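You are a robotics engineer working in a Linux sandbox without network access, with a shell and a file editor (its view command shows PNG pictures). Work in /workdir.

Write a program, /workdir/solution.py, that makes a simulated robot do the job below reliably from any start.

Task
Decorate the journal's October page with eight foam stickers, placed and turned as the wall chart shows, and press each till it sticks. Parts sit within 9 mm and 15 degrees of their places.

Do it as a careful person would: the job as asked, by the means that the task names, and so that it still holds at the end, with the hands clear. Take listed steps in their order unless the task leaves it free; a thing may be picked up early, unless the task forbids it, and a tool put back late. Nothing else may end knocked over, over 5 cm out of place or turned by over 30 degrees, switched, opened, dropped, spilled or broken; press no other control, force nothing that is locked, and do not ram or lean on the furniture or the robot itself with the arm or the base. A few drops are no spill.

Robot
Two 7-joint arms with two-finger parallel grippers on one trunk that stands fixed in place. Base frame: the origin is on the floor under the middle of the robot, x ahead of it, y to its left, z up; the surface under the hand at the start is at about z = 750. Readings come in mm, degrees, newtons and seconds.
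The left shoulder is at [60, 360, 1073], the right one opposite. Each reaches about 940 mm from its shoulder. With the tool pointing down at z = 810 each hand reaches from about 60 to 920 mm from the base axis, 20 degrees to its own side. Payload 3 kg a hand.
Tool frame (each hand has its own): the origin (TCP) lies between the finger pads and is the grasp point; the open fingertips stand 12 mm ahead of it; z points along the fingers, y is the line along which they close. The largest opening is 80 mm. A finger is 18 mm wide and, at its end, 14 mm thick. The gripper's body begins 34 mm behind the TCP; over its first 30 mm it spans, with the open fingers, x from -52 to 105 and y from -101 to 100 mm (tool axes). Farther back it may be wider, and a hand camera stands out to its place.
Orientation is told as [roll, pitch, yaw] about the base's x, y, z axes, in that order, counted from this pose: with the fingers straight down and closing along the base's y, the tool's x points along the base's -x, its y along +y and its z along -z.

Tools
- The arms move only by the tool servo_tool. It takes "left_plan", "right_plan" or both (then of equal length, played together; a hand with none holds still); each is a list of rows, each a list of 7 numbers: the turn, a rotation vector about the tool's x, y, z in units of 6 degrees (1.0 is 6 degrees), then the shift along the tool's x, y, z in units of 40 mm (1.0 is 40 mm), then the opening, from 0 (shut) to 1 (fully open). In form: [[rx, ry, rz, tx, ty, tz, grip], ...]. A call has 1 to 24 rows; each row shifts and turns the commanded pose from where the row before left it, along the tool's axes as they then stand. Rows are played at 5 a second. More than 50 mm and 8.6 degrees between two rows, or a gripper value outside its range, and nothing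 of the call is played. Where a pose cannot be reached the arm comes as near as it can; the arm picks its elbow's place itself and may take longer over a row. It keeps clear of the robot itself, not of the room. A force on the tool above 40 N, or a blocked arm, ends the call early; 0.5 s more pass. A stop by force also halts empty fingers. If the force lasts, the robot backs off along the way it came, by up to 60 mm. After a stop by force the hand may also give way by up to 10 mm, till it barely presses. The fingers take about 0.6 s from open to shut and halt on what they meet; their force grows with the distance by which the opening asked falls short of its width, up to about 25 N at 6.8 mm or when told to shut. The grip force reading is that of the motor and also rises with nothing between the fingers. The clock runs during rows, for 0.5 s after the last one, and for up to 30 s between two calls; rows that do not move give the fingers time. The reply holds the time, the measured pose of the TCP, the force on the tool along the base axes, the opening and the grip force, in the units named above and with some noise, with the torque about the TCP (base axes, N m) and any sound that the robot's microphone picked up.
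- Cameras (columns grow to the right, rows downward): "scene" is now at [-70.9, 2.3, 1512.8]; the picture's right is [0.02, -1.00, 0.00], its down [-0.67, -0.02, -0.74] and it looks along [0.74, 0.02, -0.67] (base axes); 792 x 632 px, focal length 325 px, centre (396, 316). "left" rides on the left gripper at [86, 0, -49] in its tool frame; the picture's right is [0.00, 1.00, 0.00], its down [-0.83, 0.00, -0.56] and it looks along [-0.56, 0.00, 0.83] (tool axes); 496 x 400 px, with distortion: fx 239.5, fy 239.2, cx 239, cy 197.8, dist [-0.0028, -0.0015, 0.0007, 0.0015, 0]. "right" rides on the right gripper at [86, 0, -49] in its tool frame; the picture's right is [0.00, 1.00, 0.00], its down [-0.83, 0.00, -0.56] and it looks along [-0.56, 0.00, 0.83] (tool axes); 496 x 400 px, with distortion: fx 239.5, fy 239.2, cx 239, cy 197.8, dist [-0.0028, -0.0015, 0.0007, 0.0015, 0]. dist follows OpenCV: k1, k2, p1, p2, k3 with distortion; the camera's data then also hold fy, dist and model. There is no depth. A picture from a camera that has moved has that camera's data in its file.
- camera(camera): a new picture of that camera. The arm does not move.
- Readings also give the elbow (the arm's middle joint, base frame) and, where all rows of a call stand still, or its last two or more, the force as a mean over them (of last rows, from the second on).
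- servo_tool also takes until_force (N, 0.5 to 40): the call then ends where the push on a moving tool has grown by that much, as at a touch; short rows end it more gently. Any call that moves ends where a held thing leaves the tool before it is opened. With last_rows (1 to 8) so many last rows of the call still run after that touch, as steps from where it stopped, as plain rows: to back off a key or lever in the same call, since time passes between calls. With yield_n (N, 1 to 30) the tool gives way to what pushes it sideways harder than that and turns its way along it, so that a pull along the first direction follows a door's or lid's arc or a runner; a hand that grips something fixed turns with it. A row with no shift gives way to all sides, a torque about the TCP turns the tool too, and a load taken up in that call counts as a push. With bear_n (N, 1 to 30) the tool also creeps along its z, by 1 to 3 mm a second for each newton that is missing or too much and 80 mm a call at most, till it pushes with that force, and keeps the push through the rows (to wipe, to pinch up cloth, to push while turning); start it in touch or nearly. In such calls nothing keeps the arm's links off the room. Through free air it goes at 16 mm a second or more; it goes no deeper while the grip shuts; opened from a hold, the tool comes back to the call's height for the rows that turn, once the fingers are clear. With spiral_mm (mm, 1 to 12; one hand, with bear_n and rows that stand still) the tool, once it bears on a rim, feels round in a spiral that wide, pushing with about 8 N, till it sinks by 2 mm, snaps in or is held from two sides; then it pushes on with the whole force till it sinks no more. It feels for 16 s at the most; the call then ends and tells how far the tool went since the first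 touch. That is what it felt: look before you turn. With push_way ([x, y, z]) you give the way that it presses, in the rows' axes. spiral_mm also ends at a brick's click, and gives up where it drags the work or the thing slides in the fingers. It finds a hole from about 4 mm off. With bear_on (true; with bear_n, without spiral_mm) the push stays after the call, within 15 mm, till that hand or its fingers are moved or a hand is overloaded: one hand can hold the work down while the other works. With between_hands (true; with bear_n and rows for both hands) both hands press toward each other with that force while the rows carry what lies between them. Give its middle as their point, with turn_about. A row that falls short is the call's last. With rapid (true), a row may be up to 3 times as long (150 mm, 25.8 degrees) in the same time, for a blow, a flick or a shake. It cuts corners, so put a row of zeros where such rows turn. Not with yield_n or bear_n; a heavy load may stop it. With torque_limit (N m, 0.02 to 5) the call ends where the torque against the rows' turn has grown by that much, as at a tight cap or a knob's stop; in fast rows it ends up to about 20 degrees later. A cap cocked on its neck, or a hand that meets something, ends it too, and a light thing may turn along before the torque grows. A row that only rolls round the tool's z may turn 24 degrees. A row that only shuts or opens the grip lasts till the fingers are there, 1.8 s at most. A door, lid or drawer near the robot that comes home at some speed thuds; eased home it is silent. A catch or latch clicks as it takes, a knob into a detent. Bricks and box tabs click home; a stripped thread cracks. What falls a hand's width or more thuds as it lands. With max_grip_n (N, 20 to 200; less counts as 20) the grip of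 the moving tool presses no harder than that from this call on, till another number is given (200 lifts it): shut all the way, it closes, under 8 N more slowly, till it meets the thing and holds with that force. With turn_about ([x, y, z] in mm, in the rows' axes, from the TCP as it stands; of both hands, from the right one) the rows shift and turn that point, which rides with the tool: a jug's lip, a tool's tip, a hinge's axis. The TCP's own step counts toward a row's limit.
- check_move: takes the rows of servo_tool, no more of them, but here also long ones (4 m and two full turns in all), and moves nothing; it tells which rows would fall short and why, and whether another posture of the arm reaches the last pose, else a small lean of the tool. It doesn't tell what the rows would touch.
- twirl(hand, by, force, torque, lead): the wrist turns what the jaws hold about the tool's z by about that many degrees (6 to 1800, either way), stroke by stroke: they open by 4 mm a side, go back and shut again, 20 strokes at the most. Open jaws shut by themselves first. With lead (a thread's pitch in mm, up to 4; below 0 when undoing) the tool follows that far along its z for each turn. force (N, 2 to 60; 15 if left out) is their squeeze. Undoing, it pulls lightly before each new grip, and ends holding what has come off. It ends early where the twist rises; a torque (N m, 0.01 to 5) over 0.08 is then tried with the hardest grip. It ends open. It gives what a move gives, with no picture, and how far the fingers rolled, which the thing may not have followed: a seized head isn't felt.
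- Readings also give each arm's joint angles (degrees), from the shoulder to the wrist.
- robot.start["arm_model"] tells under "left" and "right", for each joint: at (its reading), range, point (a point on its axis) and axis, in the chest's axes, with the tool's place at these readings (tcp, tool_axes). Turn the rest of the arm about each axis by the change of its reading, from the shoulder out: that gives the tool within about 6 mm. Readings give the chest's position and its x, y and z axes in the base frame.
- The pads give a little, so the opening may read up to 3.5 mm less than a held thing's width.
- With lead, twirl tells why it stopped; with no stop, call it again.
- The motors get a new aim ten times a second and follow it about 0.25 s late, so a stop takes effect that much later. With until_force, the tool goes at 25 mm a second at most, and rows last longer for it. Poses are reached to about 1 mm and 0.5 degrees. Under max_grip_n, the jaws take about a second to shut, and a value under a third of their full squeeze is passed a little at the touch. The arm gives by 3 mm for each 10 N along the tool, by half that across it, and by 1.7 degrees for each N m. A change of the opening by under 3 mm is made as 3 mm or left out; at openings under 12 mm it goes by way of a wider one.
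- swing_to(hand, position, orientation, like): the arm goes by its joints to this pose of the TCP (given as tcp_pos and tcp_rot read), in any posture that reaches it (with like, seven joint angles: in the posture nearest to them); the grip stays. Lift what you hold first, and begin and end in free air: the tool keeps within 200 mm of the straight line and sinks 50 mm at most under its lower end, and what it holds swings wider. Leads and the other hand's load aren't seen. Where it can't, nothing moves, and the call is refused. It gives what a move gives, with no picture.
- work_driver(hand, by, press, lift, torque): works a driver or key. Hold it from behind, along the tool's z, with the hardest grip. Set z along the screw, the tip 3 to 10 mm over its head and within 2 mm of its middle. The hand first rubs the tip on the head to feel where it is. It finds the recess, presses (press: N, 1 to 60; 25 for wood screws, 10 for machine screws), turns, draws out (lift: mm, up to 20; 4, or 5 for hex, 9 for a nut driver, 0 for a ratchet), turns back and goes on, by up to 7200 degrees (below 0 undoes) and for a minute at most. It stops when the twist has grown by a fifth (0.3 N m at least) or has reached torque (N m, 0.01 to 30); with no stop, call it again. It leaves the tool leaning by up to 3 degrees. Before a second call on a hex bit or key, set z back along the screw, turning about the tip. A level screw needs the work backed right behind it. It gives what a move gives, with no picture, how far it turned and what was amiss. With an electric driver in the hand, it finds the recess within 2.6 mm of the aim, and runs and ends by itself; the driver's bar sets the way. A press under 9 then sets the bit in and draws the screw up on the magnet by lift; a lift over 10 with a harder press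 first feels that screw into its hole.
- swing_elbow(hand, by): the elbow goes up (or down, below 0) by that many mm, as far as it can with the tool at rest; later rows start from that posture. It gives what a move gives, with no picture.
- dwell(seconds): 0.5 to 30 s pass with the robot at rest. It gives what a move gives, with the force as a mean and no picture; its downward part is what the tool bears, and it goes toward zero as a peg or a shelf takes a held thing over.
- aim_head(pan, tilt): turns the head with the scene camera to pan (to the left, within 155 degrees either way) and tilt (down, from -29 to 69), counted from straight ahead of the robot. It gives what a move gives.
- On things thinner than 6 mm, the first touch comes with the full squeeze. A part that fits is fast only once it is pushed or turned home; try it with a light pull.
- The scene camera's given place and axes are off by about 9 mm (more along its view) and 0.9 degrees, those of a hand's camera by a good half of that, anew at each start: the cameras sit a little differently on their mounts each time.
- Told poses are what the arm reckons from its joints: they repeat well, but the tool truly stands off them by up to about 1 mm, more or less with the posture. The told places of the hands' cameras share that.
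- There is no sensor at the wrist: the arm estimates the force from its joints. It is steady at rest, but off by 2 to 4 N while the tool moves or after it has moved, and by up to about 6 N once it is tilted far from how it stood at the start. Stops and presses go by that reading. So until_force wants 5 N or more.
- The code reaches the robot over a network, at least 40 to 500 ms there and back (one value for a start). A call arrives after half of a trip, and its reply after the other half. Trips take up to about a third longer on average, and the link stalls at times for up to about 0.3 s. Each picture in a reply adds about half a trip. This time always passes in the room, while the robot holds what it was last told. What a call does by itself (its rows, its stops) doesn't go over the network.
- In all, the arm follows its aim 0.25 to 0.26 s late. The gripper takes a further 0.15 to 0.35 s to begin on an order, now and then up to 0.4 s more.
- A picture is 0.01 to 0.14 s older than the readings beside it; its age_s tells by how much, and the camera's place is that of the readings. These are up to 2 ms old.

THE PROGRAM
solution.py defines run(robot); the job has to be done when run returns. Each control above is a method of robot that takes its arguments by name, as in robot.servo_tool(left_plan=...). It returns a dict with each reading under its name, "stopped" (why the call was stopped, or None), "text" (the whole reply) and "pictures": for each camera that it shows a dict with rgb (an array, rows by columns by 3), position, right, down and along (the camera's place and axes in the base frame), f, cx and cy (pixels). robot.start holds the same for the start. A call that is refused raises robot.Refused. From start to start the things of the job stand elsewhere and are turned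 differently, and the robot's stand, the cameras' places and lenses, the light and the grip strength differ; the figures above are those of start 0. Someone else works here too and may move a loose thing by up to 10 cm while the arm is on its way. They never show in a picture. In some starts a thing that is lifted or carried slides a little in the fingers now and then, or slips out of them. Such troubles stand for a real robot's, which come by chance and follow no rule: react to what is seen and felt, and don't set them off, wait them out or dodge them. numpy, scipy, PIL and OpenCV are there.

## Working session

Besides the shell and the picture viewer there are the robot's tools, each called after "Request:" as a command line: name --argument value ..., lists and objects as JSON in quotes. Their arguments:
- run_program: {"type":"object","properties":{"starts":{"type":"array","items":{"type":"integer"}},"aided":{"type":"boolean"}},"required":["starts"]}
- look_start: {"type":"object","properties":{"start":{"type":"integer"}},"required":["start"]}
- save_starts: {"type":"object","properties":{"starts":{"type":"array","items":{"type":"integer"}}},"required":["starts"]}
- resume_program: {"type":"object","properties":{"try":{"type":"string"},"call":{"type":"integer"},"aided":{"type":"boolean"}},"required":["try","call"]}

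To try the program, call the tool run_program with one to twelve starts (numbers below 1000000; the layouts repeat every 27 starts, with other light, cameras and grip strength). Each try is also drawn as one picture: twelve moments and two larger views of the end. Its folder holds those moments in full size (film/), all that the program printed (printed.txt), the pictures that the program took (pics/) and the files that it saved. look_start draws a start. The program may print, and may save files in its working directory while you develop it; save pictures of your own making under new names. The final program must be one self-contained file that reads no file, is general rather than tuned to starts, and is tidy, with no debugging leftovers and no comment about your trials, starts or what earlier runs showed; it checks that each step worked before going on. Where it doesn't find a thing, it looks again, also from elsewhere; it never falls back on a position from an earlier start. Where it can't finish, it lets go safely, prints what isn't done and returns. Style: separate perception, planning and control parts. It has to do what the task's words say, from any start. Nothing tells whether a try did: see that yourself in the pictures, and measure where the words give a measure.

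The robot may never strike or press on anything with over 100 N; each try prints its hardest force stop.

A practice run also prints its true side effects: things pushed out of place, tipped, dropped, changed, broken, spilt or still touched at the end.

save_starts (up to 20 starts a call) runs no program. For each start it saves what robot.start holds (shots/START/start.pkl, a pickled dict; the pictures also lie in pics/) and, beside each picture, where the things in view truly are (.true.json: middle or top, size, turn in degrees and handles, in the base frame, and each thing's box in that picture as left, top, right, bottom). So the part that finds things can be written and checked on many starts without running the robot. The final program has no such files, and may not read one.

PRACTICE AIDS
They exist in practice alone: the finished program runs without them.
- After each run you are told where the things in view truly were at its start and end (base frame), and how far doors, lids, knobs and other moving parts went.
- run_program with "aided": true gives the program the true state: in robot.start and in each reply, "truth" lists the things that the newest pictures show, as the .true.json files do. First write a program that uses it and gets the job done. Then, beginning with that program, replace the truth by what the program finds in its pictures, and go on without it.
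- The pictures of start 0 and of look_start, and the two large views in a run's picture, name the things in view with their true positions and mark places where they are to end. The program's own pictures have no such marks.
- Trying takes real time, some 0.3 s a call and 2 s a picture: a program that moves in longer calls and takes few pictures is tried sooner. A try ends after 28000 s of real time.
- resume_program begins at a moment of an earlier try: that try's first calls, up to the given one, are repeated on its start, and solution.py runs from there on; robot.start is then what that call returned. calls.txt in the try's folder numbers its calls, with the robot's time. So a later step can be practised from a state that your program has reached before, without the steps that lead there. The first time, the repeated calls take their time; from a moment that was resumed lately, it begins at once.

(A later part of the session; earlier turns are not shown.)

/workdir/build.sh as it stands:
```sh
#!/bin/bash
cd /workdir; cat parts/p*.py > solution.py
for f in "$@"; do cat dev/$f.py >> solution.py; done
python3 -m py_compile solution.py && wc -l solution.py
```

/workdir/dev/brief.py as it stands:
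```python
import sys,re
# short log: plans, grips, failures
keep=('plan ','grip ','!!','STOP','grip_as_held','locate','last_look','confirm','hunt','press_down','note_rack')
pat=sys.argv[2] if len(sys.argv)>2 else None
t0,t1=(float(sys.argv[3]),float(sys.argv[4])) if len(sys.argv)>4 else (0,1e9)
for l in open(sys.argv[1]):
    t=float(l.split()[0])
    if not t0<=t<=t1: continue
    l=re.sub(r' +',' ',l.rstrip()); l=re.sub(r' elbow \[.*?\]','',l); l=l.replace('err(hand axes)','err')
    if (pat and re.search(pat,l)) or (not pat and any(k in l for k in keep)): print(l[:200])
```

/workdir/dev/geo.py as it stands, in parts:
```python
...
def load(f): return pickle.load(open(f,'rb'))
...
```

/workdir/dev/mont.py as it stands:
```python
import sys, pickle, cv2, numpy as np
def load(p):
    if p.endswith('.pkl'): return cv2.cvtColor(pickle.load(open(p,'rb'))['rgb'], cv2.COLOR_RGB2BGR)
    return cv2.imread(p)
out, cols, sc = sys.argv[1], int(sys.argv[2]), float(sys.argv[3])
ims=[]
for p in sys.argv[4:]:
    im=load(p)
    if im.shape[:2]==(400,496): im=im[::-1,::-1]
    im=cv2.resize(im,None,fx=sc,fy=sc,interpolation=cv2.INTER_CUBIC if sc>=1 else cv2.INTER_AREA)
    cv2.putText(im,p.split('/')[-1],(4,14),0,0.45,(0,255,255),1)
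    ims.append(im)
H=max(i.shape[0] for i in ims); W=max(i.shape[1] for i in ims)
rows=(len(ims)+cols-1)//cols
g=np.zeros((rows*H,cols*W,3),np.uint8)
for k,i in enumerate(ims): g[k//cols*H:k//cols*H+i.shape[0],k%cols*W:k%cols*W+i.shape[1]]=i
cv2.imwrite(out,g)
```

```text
truly, parts that move: tracker page fold turns from 0 (shut) to 60 (open) degrees: 0 at the start, 0 to 0 on the way, -0 at the end; tracker page turns from 0 (shut) to 124 (open) degrees: -0.3 at the start, -1.2 to -0.3 on the way, -1.2 at the end; tracker page fold turns from 0 (shut) to 60 (open) degrees: -0.6 at the start, -0.7 to -0.6 on the way, -0.7 at the end; sticker sheet fold turns from 0 (shut) to 70 (open) degrees: 0 at the start, 0 to 0 on the way, 0 at the end; sticker pack end flap turns from 0 (shut) to 178 (open) degrees: -0 at the start, -0 to -0 on the way, -0 at the end; sticker sheet fold turns from 0 (shut) to 70 (open) degrees: -0 at the start, -0 to -0 on the way, -0 at the end; thermal printer power switch slides from 0 (shut) to 10 (open) mm: 0 at the start, 0 to 0 on the way, 0 at the end; sticker sheet fold turns from 0 (shut) to 70 (open) degrees: 0 at the start, 0 to 0 on the way, 0 at the end
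Done: the sticker for 28 mm from the page's left and 30 mm from its top, off by 0.9 mm and 0 degrees.
Done: the sticker for 76 mm from the page's left and 24 mm from its top, off by 1.3 mm and 0 degrees.
Done: the sticker for 120 mm from the page's left and 33 mm from its top, off by 2.3 mm and 4 degrees.
Done: the sticker for 119 mm from the page's left and 99 mm from its top, off by 1.3 mm and 0 degrees.
Done: the sticker for 19 mm from the page's left and 136 mm from its top, off by 2.2 mm and 0 degrees.
Done: the sticker for 23 mm from the page's left and 183 mm from its top, off by 1.9 mm and 1 degrees.
Done: the sticker for 68 mm from the page's left and 185 mm from its top, off by 2.9 mm and 2 degrees.
Done: the sticker for 117 mm from the page's left and 180 mm from its top, off by 1.8 mm and 1 degrees.

start 4023: the program ran to its end; ended at 861 s after 443 calls; force stops 0; side effects: none; picture: runs/039_start4023/film.png
truly, at the start (base frame, mm): foam ice cream sticker middle [848.0, -97.0, 780.0], turned -99.0 degrees; foam donut sticker middle [730.0, -22.0, 780.0], turned -99.0 degrees; foam ice lolly sticker middle [789.0, -31.0, 780.0], turned -99.0 degrees; foam macaron sticker middle [856.0, -41.0, 780.0], turned -99.0 degrees; foam cupcake sticker middle [713.0, -133.0, 780.0], turned -99.0 degrees; foam cheesecake sticker middle [781.0, -86.0, 780.0], turned -99.0 degrees; foam chocolate cake sticker middle [772.0, -142.0, 780.0], turned -99.0 degrees; foam strawberry sticker middle [721.0, -77.0, 780.0], turned -99.0 degrees; thermal printer power switch middle [625.0, -299.0, 805.0], slid to 0.0 (shut 0.0, open 10.0); thermal printer design dial middle [629.0, -252.0, 807.0], turned to -0.0 degrees (shut -45.0, open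 45.0); magenta gel pen cap middle [658.0, 103.0, 885.0], turned 67.0 degrees; print key middle [627.0, -280.0, 802.0], slid to -0.0 (shut 0.0, open 2.0); thermal printer lid middle [699.0, -280.0, 805.0], turned to -0.0 degrees (shut 0.0, open 105.0); pink highlighter cap middle [675.0, 135.0, 866.0], turned 77.0 degrees; grey fineliner cap middle [704.0, 147.0, 879.0], turned 170.0 degrees; black fineliner cap middle [669.0, 79.0, 879.0], turned 64.0 degrees
truly, at the end (base frame, mm): foam ice cream sticker middle [679.0, 267.0, 759.0], turned -80.0 degrees; foam donut sticker middle [687.0, 222.0, 759.0], turned -90.0 degrees; foam ice lolly sticker middle [681.0, 180.0, 759.0], turned -115.0 degrees; foam macaron sticker middle [615.0, 181.0, 759.0], turned -90.0 degrees; foam cupcake sticker middle [530.0, 274.0, 759.0], turned -69.0 degrees; foam cheesecake sticker middle [525.0, 231.0, 759.0], turned -88.0 degrees; foam chocolate cake sticker middle [532.0, 184.0, 759.0], turned -109.0 degrees; foam strawberry sticker middle [576.0, 280.0, 759.0], turned -91.0 degrees; donut sticker middle [606.0, 541.0, 759.0], turned -94.0 degrees; washi tape roll middle [535.0, 618.0, 757.0], turned -20.0 degrees; sticker pack middle [633.0, 509.0, 757.0], turned -94.0 degrees; sticker book cover middle [570.0, 495.0, 757.0], turned to -0.0 degrees (shut 0.0, open 175.0); macaron sticker middle [562.0, 479.0, 761.0], turned -91.0 degrees; ice cream sticker middle [617.0, 486.0, 758.0], turned -94.0 degrees; sticker book middle [570.0, 495.0, 753.0], turned -94.0 degrees; star sticker sheet middle [600.0, 690.0, 750.0], turned -97.0 degrees
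truly, parts that move: thermal printer power switch slides from 0 (shut) to 10 (open) mm: 0 at the start, 0 to 0 on the way, 0 at the end; thermal printer design dial turns from -45 (shut) to 45 (open) degrees: -0 at the start, -0 to -0 on the way, -0 at the end; print key slides from 0 (shut) to 2 (open) mm: -0 at the start, -0 to -0 on the way, -0 at the end; thermal printer lid turns from 0 (shut) to 105 (open) degrees: -0 at the start, -0 to -0 on the way, -0 at the end; sticker sheet fold turns from 0 (shut) to 70 (open) degrees: 0 at the start, 0 to 0 on the way, 0 at the end; sticker sheet fold turns from 0 (shut) to 70 (open) degrees: 0 at the start, 0 to 0 on the way, 0 at the end; sticker pack end flap turns from 0 (shut) to 178 (open) degrees: -0 at the start, -0 to -0 on the way, -0 at the end; sticker sheet fold turns from 0 (shut) to 70 (open) degrees: -0 at the start, -0 to -0 on the way, -0 at the end
Done: the sticker for 28 mm from the page's left and 30 mm from its top, off by 1.5 mm and 0 degrees.
Done: the sticker for 76 mm from the page's left and 24 mm from its top, off by 1.7 mm and 0 degrees.
Done: the sticker for 120 mm from the page's left and 33 mm from its top, off by 1.7 mm and 6 degrees.
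Done: the sticker for 119 mm from the page's left and 99 mm from its top, off by 1.2 mm and 0 degrees.
Done: the sticker for 19 mm from the page's left and 136 mm from its top, off by 0.6 mm and 2 degrees.
Done: the sticker for 23 mm from the page's left and 183 mm from its top, off by 0.8 mm and 1 degrees.
Done: the sticker for 68 mm from the page's left and 185 mm from its top, off by 2.3 mm and 2 degrees.
Done: the sticker for 117 mm from the page's left and 180 mm from its top, off by 0.1 mm and 1 degrees.
```

View /workdir/runs/039_start4012/film.png

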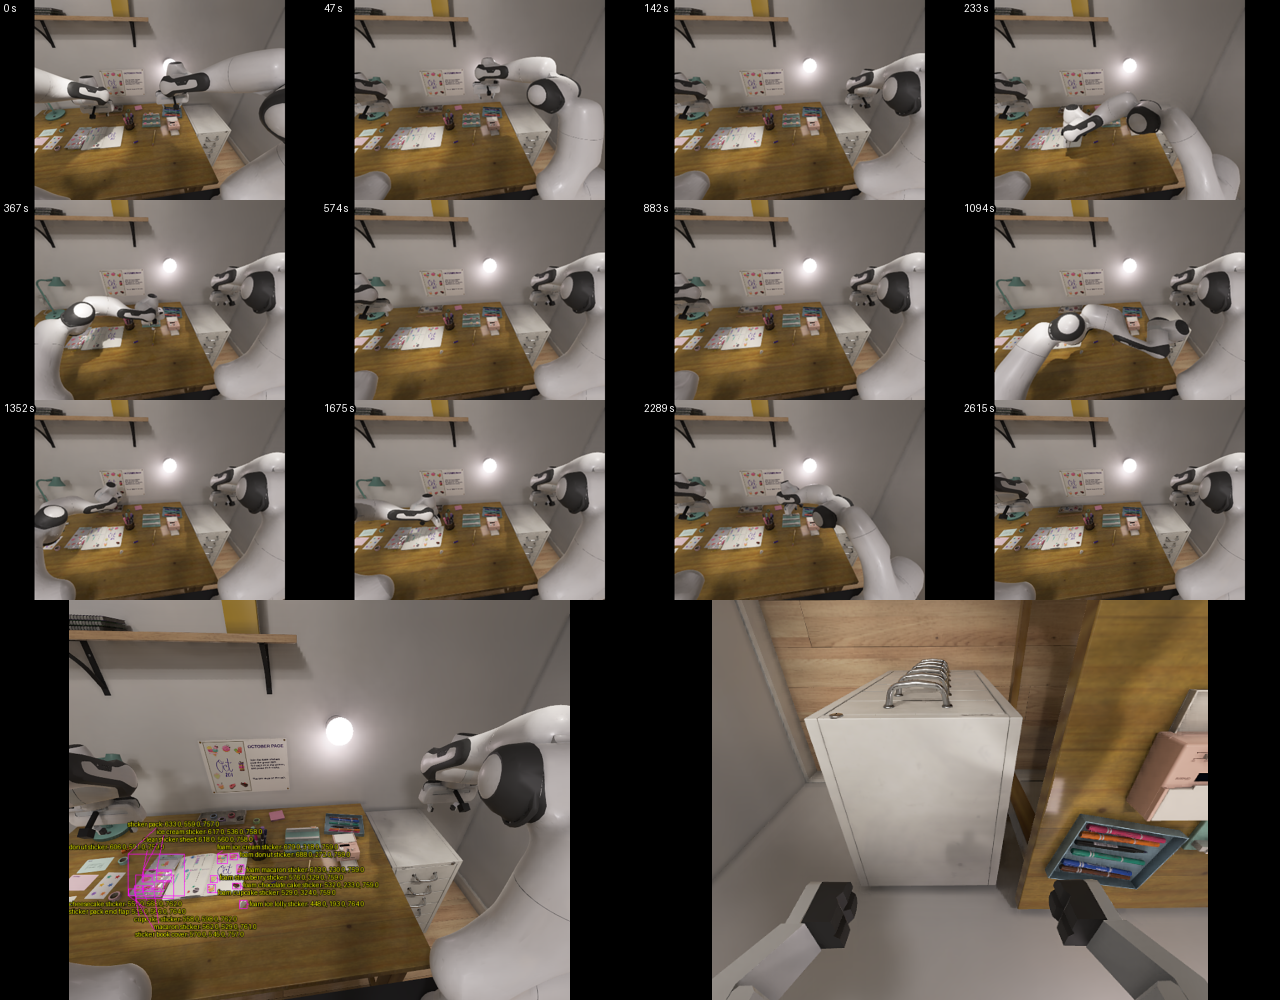

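```bash
cd /workdir; cp solution.py dev/solution_039.py; ./build.sh debug; ls runs/039_start4012; wc -l runs/039_start4012/calls.txt; sed -n 100,104p runs/039_start4012/calls.txt | cut -c1-250
```

```text
2363 solution.py
calls.txt
film
film.png
pics
printed.txt
solution.py
1443 runs/039_start4012/calls.txt
100 193.6 s camera
101 197.9 s servo_tool
102 198.1 s camera
103 205.5 s servo_tool
104 207.0 s servo_tool
```

Request:
run_program --starts '[4012,4016]' --aided true

```text
start 4012: the program ran to its end; ended at 1184 s after 599 calls; force stops 0; side effects: none; picture: runs/040_start4012/film.png
truly, at the start (base frame, mm): foam ice cream sticker middle [821.0, -43.0, 780.0], turned -93.0 degrees; foam donut sticker middle [696.0, 19.0, 780.0], turned -93.0 degrees; foam ice lolly sticker middle [756.0, 16.0, 780.0], turned -93.0 degrees; foam macaron sticker middle [824.0, 13.0, 780.0], turned -93.0 degrees; foam cupcake sticker middle [690.0, -93.0, 780.0], turned -93.0 degrees; foam cheesecake sticker middle [753.0, -40.0, 780.0], turned -93.0 degrees; foam chocolate cake sticker middle [750.0, -96.0, 780.0], turned -93.0 degrees; foam strawberry sticker middle [693.0, -37.0, 780.0], turned -93.0 degrees; grey fineliner cap middle [704.0, 197.0, 879.0], turned 170.0 degrees; pink highlighter cap middle [675.0, 185.0, 866.0], turned 77.0 degrees; magenta gel pen cap middle [658.0, 153.0, 885.0], turned 67.0 degrees; black fineliner cap middle [669.0, 129.0, 879.0], turned 64.0 degrees; mint highlighter cap middle [728.0, 175.0, 866.0], turned 119.0 degrees; tracker page fold middle [606.0, 367.0, 764.0], turned to 0.0 degrees (shut 0.0, open 60.0); tracker page middle [606.0, 355.0, 761.0], turned to -0.3 degrees (shut 0.0, open 124.0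); tracker page fold middle [606.0, 391.0, 766.0], turned to -0.6 degrees (shut 0.0, open 60.0)
truly, at the end (base frame, mm): foam ice cream sticker middle [680.0, 319.0, 759.0], turned -80.0 degrees; foam donut sticker middle [689.0, 273.0, 759.0], turned -85.0 degrees; foam ice lolly sticker middle [681.0, 232.0, 759.0], turned -109.0 degrees; foam macaron sticker middle [612.0, 231.0, 759.0], turned -89.0 degrees; foam cupcake sticker middle [530.0, 325.0, 759.0], turned -68.0 degrees; foam cheesecake sticker middle [526.0, 281.0, 759.0], turned -90.0 degrees; foam chocolate cake sticker middle [532.0, 232.0, 759.0], turned -110.0 degrees; foam strawberry sticker middle [576.0, 330.0, 759.0], turned -89.0 degrees; cheesecake sticker middle [557.0, 568.0, 762.0], turned -94.0 degrees; sticker pack end flap middle [535.0, 566.0, 764.0], turned to -0.0 degrees (shut 0.0, open 178.0); cupcake sticker middle [558.0, 598.0, 762.0], turned -94.0 degrees; sticker sheet fold middle [541.0, 565.0, 762.0], turned to -0.0 degrees (shut 0.0, open 70.0); donut sticker middle [606.0, 591.0, 759.0], turned -94.0 degrees; macaron sticker middle [562.0, 529.0, 761.0], turned -91.0 degrees; clear sticker sheet middle [618.0, 560.0, 758.0], turned -94.0 degrees; sticker book cover middle [570.0, 545.0, 757.0], turned to -0.0 degrees (shut 0.0, open 175.0)
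truly, parts that move: tracker page fold turns from 0 (shut) to 60 (open) degrees: 0 at the start, 0 to 0.1 on the way, 0.1 at the end; tracker page turns from 0 (shut) to 124 (open) degrees: -0.3 at the start, -1.2 to -0.3 on the way, -1.2 at the end; tracker page fold turns from 0 (shut) to 60 (open) degrees: -0.6 at the start, -0.7 to -0.6 on the way, -0.6 at the end; sticker sheet fold turns from 0 (shut) to 70 (open) degrees: 0 at the start, 0 to 0 on the way, 0 at the end; sticker pack end flap turns from 0 (shut) to 178 (open) degrees: -0 at the start, -0 to -0 on the way, -0 at the end; sticker sheet fold turns from 0 (shut) to 70 (open) degrees: -0 at the start, -0 to -0 on the way, -0 at the end; thermal printer design dial turns from -45 (shut) to 45 (open) degrees: -0 at the start, -0 to -0 on the way, -0 at the end; thermal printer lid turns from 0 (shut) to 105 (open) degrees: -0 at the start, -0 to -0 on the way, -0 at the end
Done: the sticker for 28 mm from the page's left and 30 mm from its top, off by 0.7 mm and 0 degrees.
Done: the sticker for 77 mm from the page's left and 24 mm from its top, off by 1.2 mm and 5 degrees.
Done: the sticker for 120 mm from the page's left and 33 mm from its top, off by 0.9 mm and 0 degrees.
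Done: the sticker for 119 mm from the page's left and 99 mm from its top, off by 2.5 mm and 0 degrees.
Done: the sticker for 19 mm from the page's left and 135 mm from its top, off by 0.9 mm and 0 degrees.
Done: the sticker for 23 mm from the page's left and 183 mm from its top, off by 0.4 mm and 1 degrees.
Done: the sticker for 68 mm from the page's left and 185 mm from its top, off by 2.3 mm and 4 degrees.
Done: the sticker for 117 mm from the page's left and 180 mm from its top, off by 1.4 mm and 0 degrees.

start 4016: the program ran to its end; ended at 1183 s after 633 calls; force stops 0; side effects: none; picture: runs/040_start4016/film.png
truly, at the start (base frame, mm): foam ice cream sticker middle [851.0, -64.0, 780.0], turned -76.0 degrees; foam donut sticker middle [713.0, -40.0, 780.0], turned -76.0 degrees; foam ice lolly sticker middle [771.0, -26.0, 780.0], turned -76.0 degrees; foam macaron sticker middle [837.0, -10.0, 780.0], turned -76.0 degrees; foam cupcake sticker middle [739.0, -149.0, 780.0], turned -76.0 degrees; foam cheesecake sticker middle [784.0, -80.0, 780.0], turned -76.0 degrees; foam chocolate cake sticker middle [798.0, -134.0, 780.0], turned -76.0 degrees; foam strawberry sticker middle [726.0, -94.0, 780.0], turned -76.0 degrees; magenta gel pen cap middle [658.0, 103.0, 885.0], turned 67.0 degrees; grey fineliner cap middle [704.0, 147.0, 879.0], turned 170.0 degrees; pink highlighter cap middle [675.0, 135.0, 866.0], turned 77.0 degrees; black fineliner cap middle [669.0, 79.0, 879.0], turned 64.0 degrees; blue fineliner cap middle [693.0, 68.0, 879.0], turned 82.0 degrees; mint highlighter cap middle [728.0, 125.0, 866.0], turned 119.0 degrees; lilac highlighter cap middle [724.0, 85.0, 866.0], turned 78.0 degrees; magenta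 gel pen middle [668.0, 104.0, 827.0], turned 67.0 degrees
truly, at the end (base frame, mm): foam ice cream sticker middle [681.0, 269.0, 759.0], turned -80.0 degrees; foam donut sticker middle [691.0, 224.0, 759.0], turned -90.0 degrees; foam ice lolly sticker middle [683.0, 183.0, 759.0], turned -115.0 degrees; foam macaron sticker middle [616.0, 180.0, 759.0], turned -90.0 degrees; foam cupcake sticker middle [531.0, 275.0, 759.0], turned -68.0 degrees; foam cheesecake sticker middle [528.0, 231.0, 759.0], turned -88.0 degrees; foam chocolate cake sticker middle [534.0, 182.0, 759.0], turned -114.0 degrees; foam strawberry sticker middle [578.0, 279.0, 759.0], turned -91.0 degrees; cupcake sticker middle [558.0, 548.0, 762.0], turned -94.0 degrees; donut sticker middle [606.0, 541.0, 759.0], turned -94.0 degrees; cheesecake sticker middle [557.0, 518.0, 762.0], turned -94.0 degrees; sticker sheet fold middle [572.0, 513.0, 761.0], turned to 0.0 degrees (shut 0.0, open 70.0); clear sticker sheet middle [618.0, 510.0, 758.0], turned -94.0 degrees; washi tape roll middle [535.0, 618.0, 757.0], turned -20.0 degrees; chocolate cake sticker middle [646.0, 540.0, 757.0], turned -94.0 degrees; sticker pack middle [633.0, 509.0, 757.0], turned -94.0 degrees
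truly, parts that move: sticker sheet fold turns from 0 (shut) to 70 (open) degrees: 0 at the start, 0 to 0 on the way, 0 at the end; sticker pack end flap turns from 0 (shut) to 178 (open) degrees: -0 at the start, -0 to -0 on the way, -0 at the end; sticker sheet fold turns from 0 (shut) to 70 (open) degrees: -0 at the start, -0 to -0 on the way, -0 at the end; thermal printer power switch slides from 0 (shut) to 10 (open) mm: 0 at the start, 0 to 0 on the way, 0 at the end; sticker sheet fold turns from 0 (shut) to 70 (open) degrees: 0 at the start, 0 to 0 on the way, 0 at the end; thermal printer design dial turns from -45 (shut) to 45 (open) degrees: -0 at the start, -0 to -0 on the way, -0 at the end; october page turns from 0 (shut) to 178 (open) degrees: -0 at the start, -0 to -0 on the way, -0 at the end; tracker page turns from 0 (shut) to 124 (open) degrees: -0.3 at the start, -1.3 to -0.3 on the way, -1.3 at the end
Done: the sticker for 28 mm from the page's left and 30 mm from its top, off by 0.5 mm and 0 degrees.
Done: the sticker for 77 mm from the page's left and 24 mm from its top, off by 1.3 mm and 1 degrees.
Done: the sticker for 120 mm from the page's left and 33 mm from its top, off by 1.4 mm and 6 degrees.
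Done: the sticker for 119 mm from the page's left and 99 mm from its top, off by 0.8 mm and 0 degrees.
Done: the sticker for 19 mm from the page's left and 136 mm from its top, off by 1.2 mm and 1 degrees.
Done: the sticker for 23 mm from the page's left and 183 mm from its top, off by 0.8 mm and 1 degrees.
Done: the sticker for 68 mm from the page's left and 185 mm from its top, off by 1.3 mm and 1 degrees.
Done: the sticker for 117 mm from the page's left and 180 mm from its top, off by 0.9 mm and 4 degrees.
```

```bash
cd /workdir; for s in 4012 4016; do echo == $s; python3 dev/brief.py runs/040_start$s/log.txt '!!|hunt|topple|locate.*(lean|tilt [1-9])' | cut -c1-200 | head -30; done; ls runs/039_start4012/pics | head -5; ls runs/039_start4012/pics | wc -l; cat dev/pics_between.py
```

```text
== 4012
 328.1 c162 !! lay Failure the left arm was stopped: stopped in row 3 (left hand): the held thing left the tool; the commanded pose is now the measured one
 328.1 c162 !! transfer Failure the left arm was stopped: stopped in row 3 (left hand): the held thing left the tool; the commanded pose is now the measured one
 336.9 c167 hunt ice lolly
 345.8 c176 locate ice lolly -> (461.2 145.2 754.0 -41.3) off [231.00 41.31] TRUE back [461.0, 143.0, 752.0] yaw 68.0 tilt 180
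 372.4 c187 topple left ice lolly <x1.9 y-0.1 yaw318 t0 d0.0 o32.1 w32.1 c0.3>
 391.3 c195 hunt ice lolly
 697.4 c347 !! pick Failure the fingers didn't get hold of it
 697.4 c347 !! transfer Failure the fingers didn't get hold of it
 708.1 c352 hunt strawberry
== 4016
 488.8 c243 hunt strawberry
 535.6 c275 hunt strawberry
 748.5 c386 !! pick Failure the fingers didn't get hold of it
 748.5 c386 !! transfer Failure the fingers didn't get hold of it
 756.9 c391 hunt cheesecake
 790.5 c412 !! pick Failure the fingers didn't get hold of it
 790.5 c412 !! transfer Failure the fingers didn't get hold of it
 799.9 c417 hunt cheesecake
 811.1 c426 locate cheesecake -> (784.4 -174.4 762.7 -55.4 lean 30 6) off [480.05 55.89] TRUE (782.8 -171.9 763.0 -57.0) tilt 31 err [-2.9 -0.3] 2
 843.2 c441 !! pick Failure the fingers didn't get hold of it
 843.2 c441 !! transfer Failure the fingers didn't get hold of it
 852.4 c446 hunt cheesecake
 863.4 c455 locate cheesecake -> (794.1 -179.0 760.5 -54.3 lean 22 3) off [489.25 54.78] TRUE (792.8 -175.9 760.0 -55.0) tilt 22 err [-3.3 -1. ] 1
000_left.json
000_left.png
000_right.json
000_right.png
000_scene.json
1070
import sys,glob,os
d=sys.argv[1]; t0,t1=map(float,sys.argv[2:4])
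L=[l.split() for l in open(d+'/calls.txt') if l.split()[-1]=='camera']
pics=sorted((f for f in glob.glob(d+'/pics/*.png') if '/000_' not in f),key=lambda f:int(os.path.basename(f).split('_')[0]))
for l,f in zip(L,pics):
    t=float([x for x in l[1:] if x.replace('.','').isdigit()][0])
    if t0<=t<=t1: print(f, *( [t] if len(sys.argv)>4 else []))
```

```bash
cd /workdir; python3 - <<'E'
import json,glob,os,sys
import numpy as np
for s in (4012,4016):
    d=f'runs/039_start{s}'
    L=[l.split() for l in open(d+'/calls.txt') if l.split()[-1]=='camera']
    pics=sorted((f for f in glob.glob(d+'/pics/*.png') if '/000_' not in f),key=lambda f:int(os.path.basename(f).split('_')[0]))
    print(s,len(L),len(pics))
    out=[]
    for l,f in zip(L,pics):
        t=float(l[1])
        j=json.load(open(f[:-4]+'.json'))
        p=np.array(j['position']); a=np.array(j['along'])
        hit=p+a*(757-p[2])/a[2] if a[2]<-0.1 else p
        if 280<t<1100: out.append(f"{os.path.basename(f)[:-4].replace('_left','L').replace('_right','R')}@{t:.0f}({hit[0]:.0f},{hit[1]:.0f},h{p[2]-757:.0f})")
    print(' '.join(out[:170]))
    print([ (l.split()[1],l.split()[2:]) for l in open(d+'/calls.txt') if 'swing_elbow' in l])
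E
```

```text
4012 532 532
171L@285(613,259,h104) 173L@288(671,304,h76) 183L@305(625,243,h236) 187L@312(733,-26,h241) 190L@320(758,18,h117) 204L@344(652,-112,h213) 207L@346(648,-119,h256) 208L@346(648,-119,h256) 210L@356(642,-76,h174) 211L@356(642,-76,h174) 213L@358(605,-66,h174) 214L@358(604,-66,h174) 218L@367(660,-48,h111) 235L@406(419,141,h214) 237L@408(417,134,h255) 238L@409(417,134,h255) 243L@422(720,-63,h261) 244L@422(720,-63,h261) 246L@431(712,-40,h201) 247L@432(712,-40,h201) 251L@437(574,249,h260) 252L@437(574,249,h260) 254L@442(399,-24,h259) 255L@443(399,-24,h259) 257L@447(430,304,h260) 258L@447(430,304,h260) 264L@462(588,136,h260) 265L@463(588,136,h260) 268L@468(588,-35,h260) 269L@469(588,-35,h260) 271L@474(419,-205,h261) 272L@474(419,-205,h261) 274L@480(756,128,h311) 275L@480(756,127,h311) 278L@485(691,113,h196) 279L@486(691,113,h196) 281L@489(669,134,h230) 282L@490(669,134,h230) 285L@499(568,-196,h256) 286L@499(568,-196,h256) 289L@509(739,314,h256) 290L@509(739,314,h257) 293L@513(663,303,h174) 294L@513(663,303,h174) 296L@515(628,322,h174) 297L@515(628,322,h174) 299L@519(667,304,h181) 300L@519(667,304,h181) 302L@521(631,323,h181) 303L@522(631,323,h182) 306L@530(727,-165,h260) 307L@530(727,-165,h260) 310L@538(387,-335,h260) 311L@538(387,-335,h260) 315L@546(896,175,h260) 316L@546(896,175,h260) 321R@561(641,-334,h257) 322R@561(641,-334,h257) 325R@567(1028,29,h288) 326R@567(1028,29,h288) 332L@582(902,325,h260) 333L@582(902,325,h260) 337R@594(814,-335,h243) 338R@594(814,-335,h243) 341R@602(898,-155,h261) 342R@603(898,-155,h261) 345R@608(899,-323,h260) 346R@608(899,-323,h260) 350R@615(786,23,h245) 354R@629(864,12,h107) 364R@649(649,291,h117) 375L@674(644,281,h237) 379L@680(726,-3,h241) 383L@692(695,-35,h117) 392L@712(607,257,h104) 395L@715(577,360,h77) 404L@732(601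,239,h236) 406L@736(657,-122,h241) 409L@745(692,-105,h114) 419L@764(614,258,h96) 421L@767(516,354,h65) 430L@784(621,244,h236) 432L@789(720,-69,h242) 436L@799(757,-43,h114) 448L@822(687,-90,h203) 450L@825(693,-94,h244) 451L@825(693,-94,h244) 453L@836(761,3,h201) 454L@836(761,3,h201) 457L@839(729,26,h200) 458L@839(729,26,h200) 460L@844(694,-130,h172) 461L@844(694,-130,h172) 463L@847(719,-13,h260) 464L@847(719,-13,h260) 466L@854(696,-62,h201) 467L@855(696,-62,h201) 469L@857(672,-94,h201) 470L@857(672,-94,h201) 472L@862(688,-71,h187) 473L@862(688,-71,h187) 475L@864(664,-102,h186) 476L@865(664,-102,h186) 479L@870(719,-76,h245) 487R@892(751,-109,h117) 496R@914(606,318,h128) 498R@918(516,196,h75) 509L@940(645,279,h236) 511L@943(464,175,h213) 513L@945(466,175,h226) 514L@946(466,175,h226) 517L@954(723,-61,h227) 518L@954(723,-61,h227) 520L@964(681,-121,h205) 521L@964(681,-121,h205) 523L@966(653,-91,h206) 524L@966(653,-91,h206) 526L@971(718,-123,h169) 527L@971(718,-123,h169) 529L@976(567,277,h226) 530L@976(567,277,h226) 534L@983(390,6,h227) 535L@983(390,6,h227) 537L@988(428,308,h229) 538L@988(428,308,h229) 543L@1001(511,198,h184) 544L@1001(511,198,h184) 546L@1004(588,140,h230) 547L@1005(588,140,h230) 550L@1015(722,240,h176) 551L@1016(722,240,h176) 553L@1018(703,274,h176) 554L@1018(703,274,h176) 556L@1021(719,239,h184) 557L@1021(719,239,h184) 559L@1023(701,274,h184) 560L@1024(701,273,h184) 563L@1032(630,24,h230) 564L@1032(630,24,h230) 567L@1038(459,-147,h230) 568L@1038(460,-146,h230) 571L@1046(778,211,h230) 572L@1046(778,211,h230) 575L@1058(684,53,h183) 576L@1059(684,53,h183) 578L@1061(683,51,h177) 579L@1061(683,51,h177) 581L@1064(571,-190,h230) 582L@1065(571,-190,h230) 585L@1074(742,320,h230) 586L@1075(742,320,h230) 588L@1082(731,-164,h231) 589L@1082(731,-164,h231) 591L@1086(687,-92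,h201) 592L@1087(687,-92,h201) 594L@1089(687,-132,h201) 595L@1089(687,-132,h201) 598L@1094(391,-334,h230) 599L@1094(391,-334,h230)
[]
4016 635 635
182R@291(569,238,h236) 188L@308(560,177,h82) 197L@321(622,197,h74) 210L@341(622,193,h236) 213L@349(802,-26,h245) 219R@368(891,-14,h107) 229R@389(636,230,h80) 241L@413(644,229,h236) 244L@420(611,167,h90) 260L@445(644,229,h236) 262L@448(658,160,h256) 263L@448(658,160,h256) 265L@454(633,203,h184) 266L@454(633,203,h184) 268L@456(599,223,h183) 269L@457(599,223,h183) 272L@465(611,164,h90) 289L@492(645,230,h236) 292L@495(661,157,h256) 293L@495(661,157,h256) 295L@502(634,204,h184) 296L@502(634,204,h184) 298L@504(599,224,h184) 299L@504(599,224,h184) 305R@518(644,178,h86) 323L@550(644,229,h236) 326L@553(658,159,h256) 327L@553(658,159,h256) 329L@560(635,204,h183) 330L@560(635,204,h183) 332L@561(600,225,h184) 333L@562(600,224,h184) 336L@570(608,179,h90) 353L@596(646,231,h236) 355L@599(661,157,h256) 356L@599(661,157,h256) 358L@605(634,206,h184) 359L@606(635,206,h184) 361L@607(599,225,h184) 362L@607(599,225,h184) 366L@614(738,-58,h246) 370L@627(734,-119,h111) 381L@648(606,203,h88) 383L@651(575,316,h55) 392L@667(609,190,h236) 395L@674(702,-152,h245) 402R@694(744,-153,h118) 412R@714(586,238,h109) 414R@717(558,170,h75) 424R@734(570,244,h236) 429L@749(542,213,h110) 443L@769(613,208,h105) 445L@772(521,312,h76) 454L@787(618,192,h237) 457L@794(750,-92,h245) 464R@814(788,-79,h117) 481R@842(755,-57,h214) 484R@844(749,-51,h256) 485R@844(749,-51,h256) 487R@851(755,-78,h199) 488R@851(755,-78,h199) 490R@853(731,-110,h198) 491R@853(731,-110,h198) 493R@855(741,-76,h198) 494R@855(741,-76,h198) 496R@857(718,-108,h198) 497R@858(718,-108,h198) 499R@862(738,-77,h184) 500R@862(738,-77,h184) 502R@864(714,-109,h185) 503R@864(714,-109,h185) 523R@912(418,45,h214) 525R@914(414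,51,h256) 526R@914(414,51,h256) 528R@917(386,-61,h174) 529R@917(386,-61,h174) 531R@919(353,-83,h174) 532R@919(353,-83,h174) 535R@929(394,-84,h110) 558R@977(384,3,h214) 560R@979(380,11,h256) 561R@979(380,11,h256) 563R@982(351,2,h174) 564R@982(351,2,h174) 566R@984(318,-18,h174) 567R@984(318,-18,h174) 571R@991(380,-27,h110) 587R@1025(418,44,h214) 589R@1027(414,51,h255) 590R@1027(414,51,h255) 592R@1030(447,26,h174) 593R@1030(447,26,h174) 595R@1032(413,5,h175) 596R@1032(413,5,h175) 600R@1039(459,1,h98) 617R@1075(419,43,h213) 619R@1077(414,51,h256) 620R@1077(414,51,h256) 622R@1080(390,19,h175) 623R@1080(390,19,h175) 625R@1082(355,-2,h175) 626R@1082(355,-2,h175) 630R@1089(777,-98,h242) 634R@1096(803,-148,h117)
[]
```

```bash
cd /workdir; P=runs/039_start4012/pics; python3 dev/mont.py /tmp/m1.png 3 0.9 $P/190_left.png $P/204_left.png $P/237_left.png $P/436_left.png $P/448_left.png $P/466_left.png; P=runs/039_start4016/pics; python3 dev/mont.py /tmp/m2.png 3 0.9 $P/464_right.png $P/487_right.png $P/525_right.png $P/560_right.png $P/589_right.png $P/622_right.png
```

```text
(no output)
```

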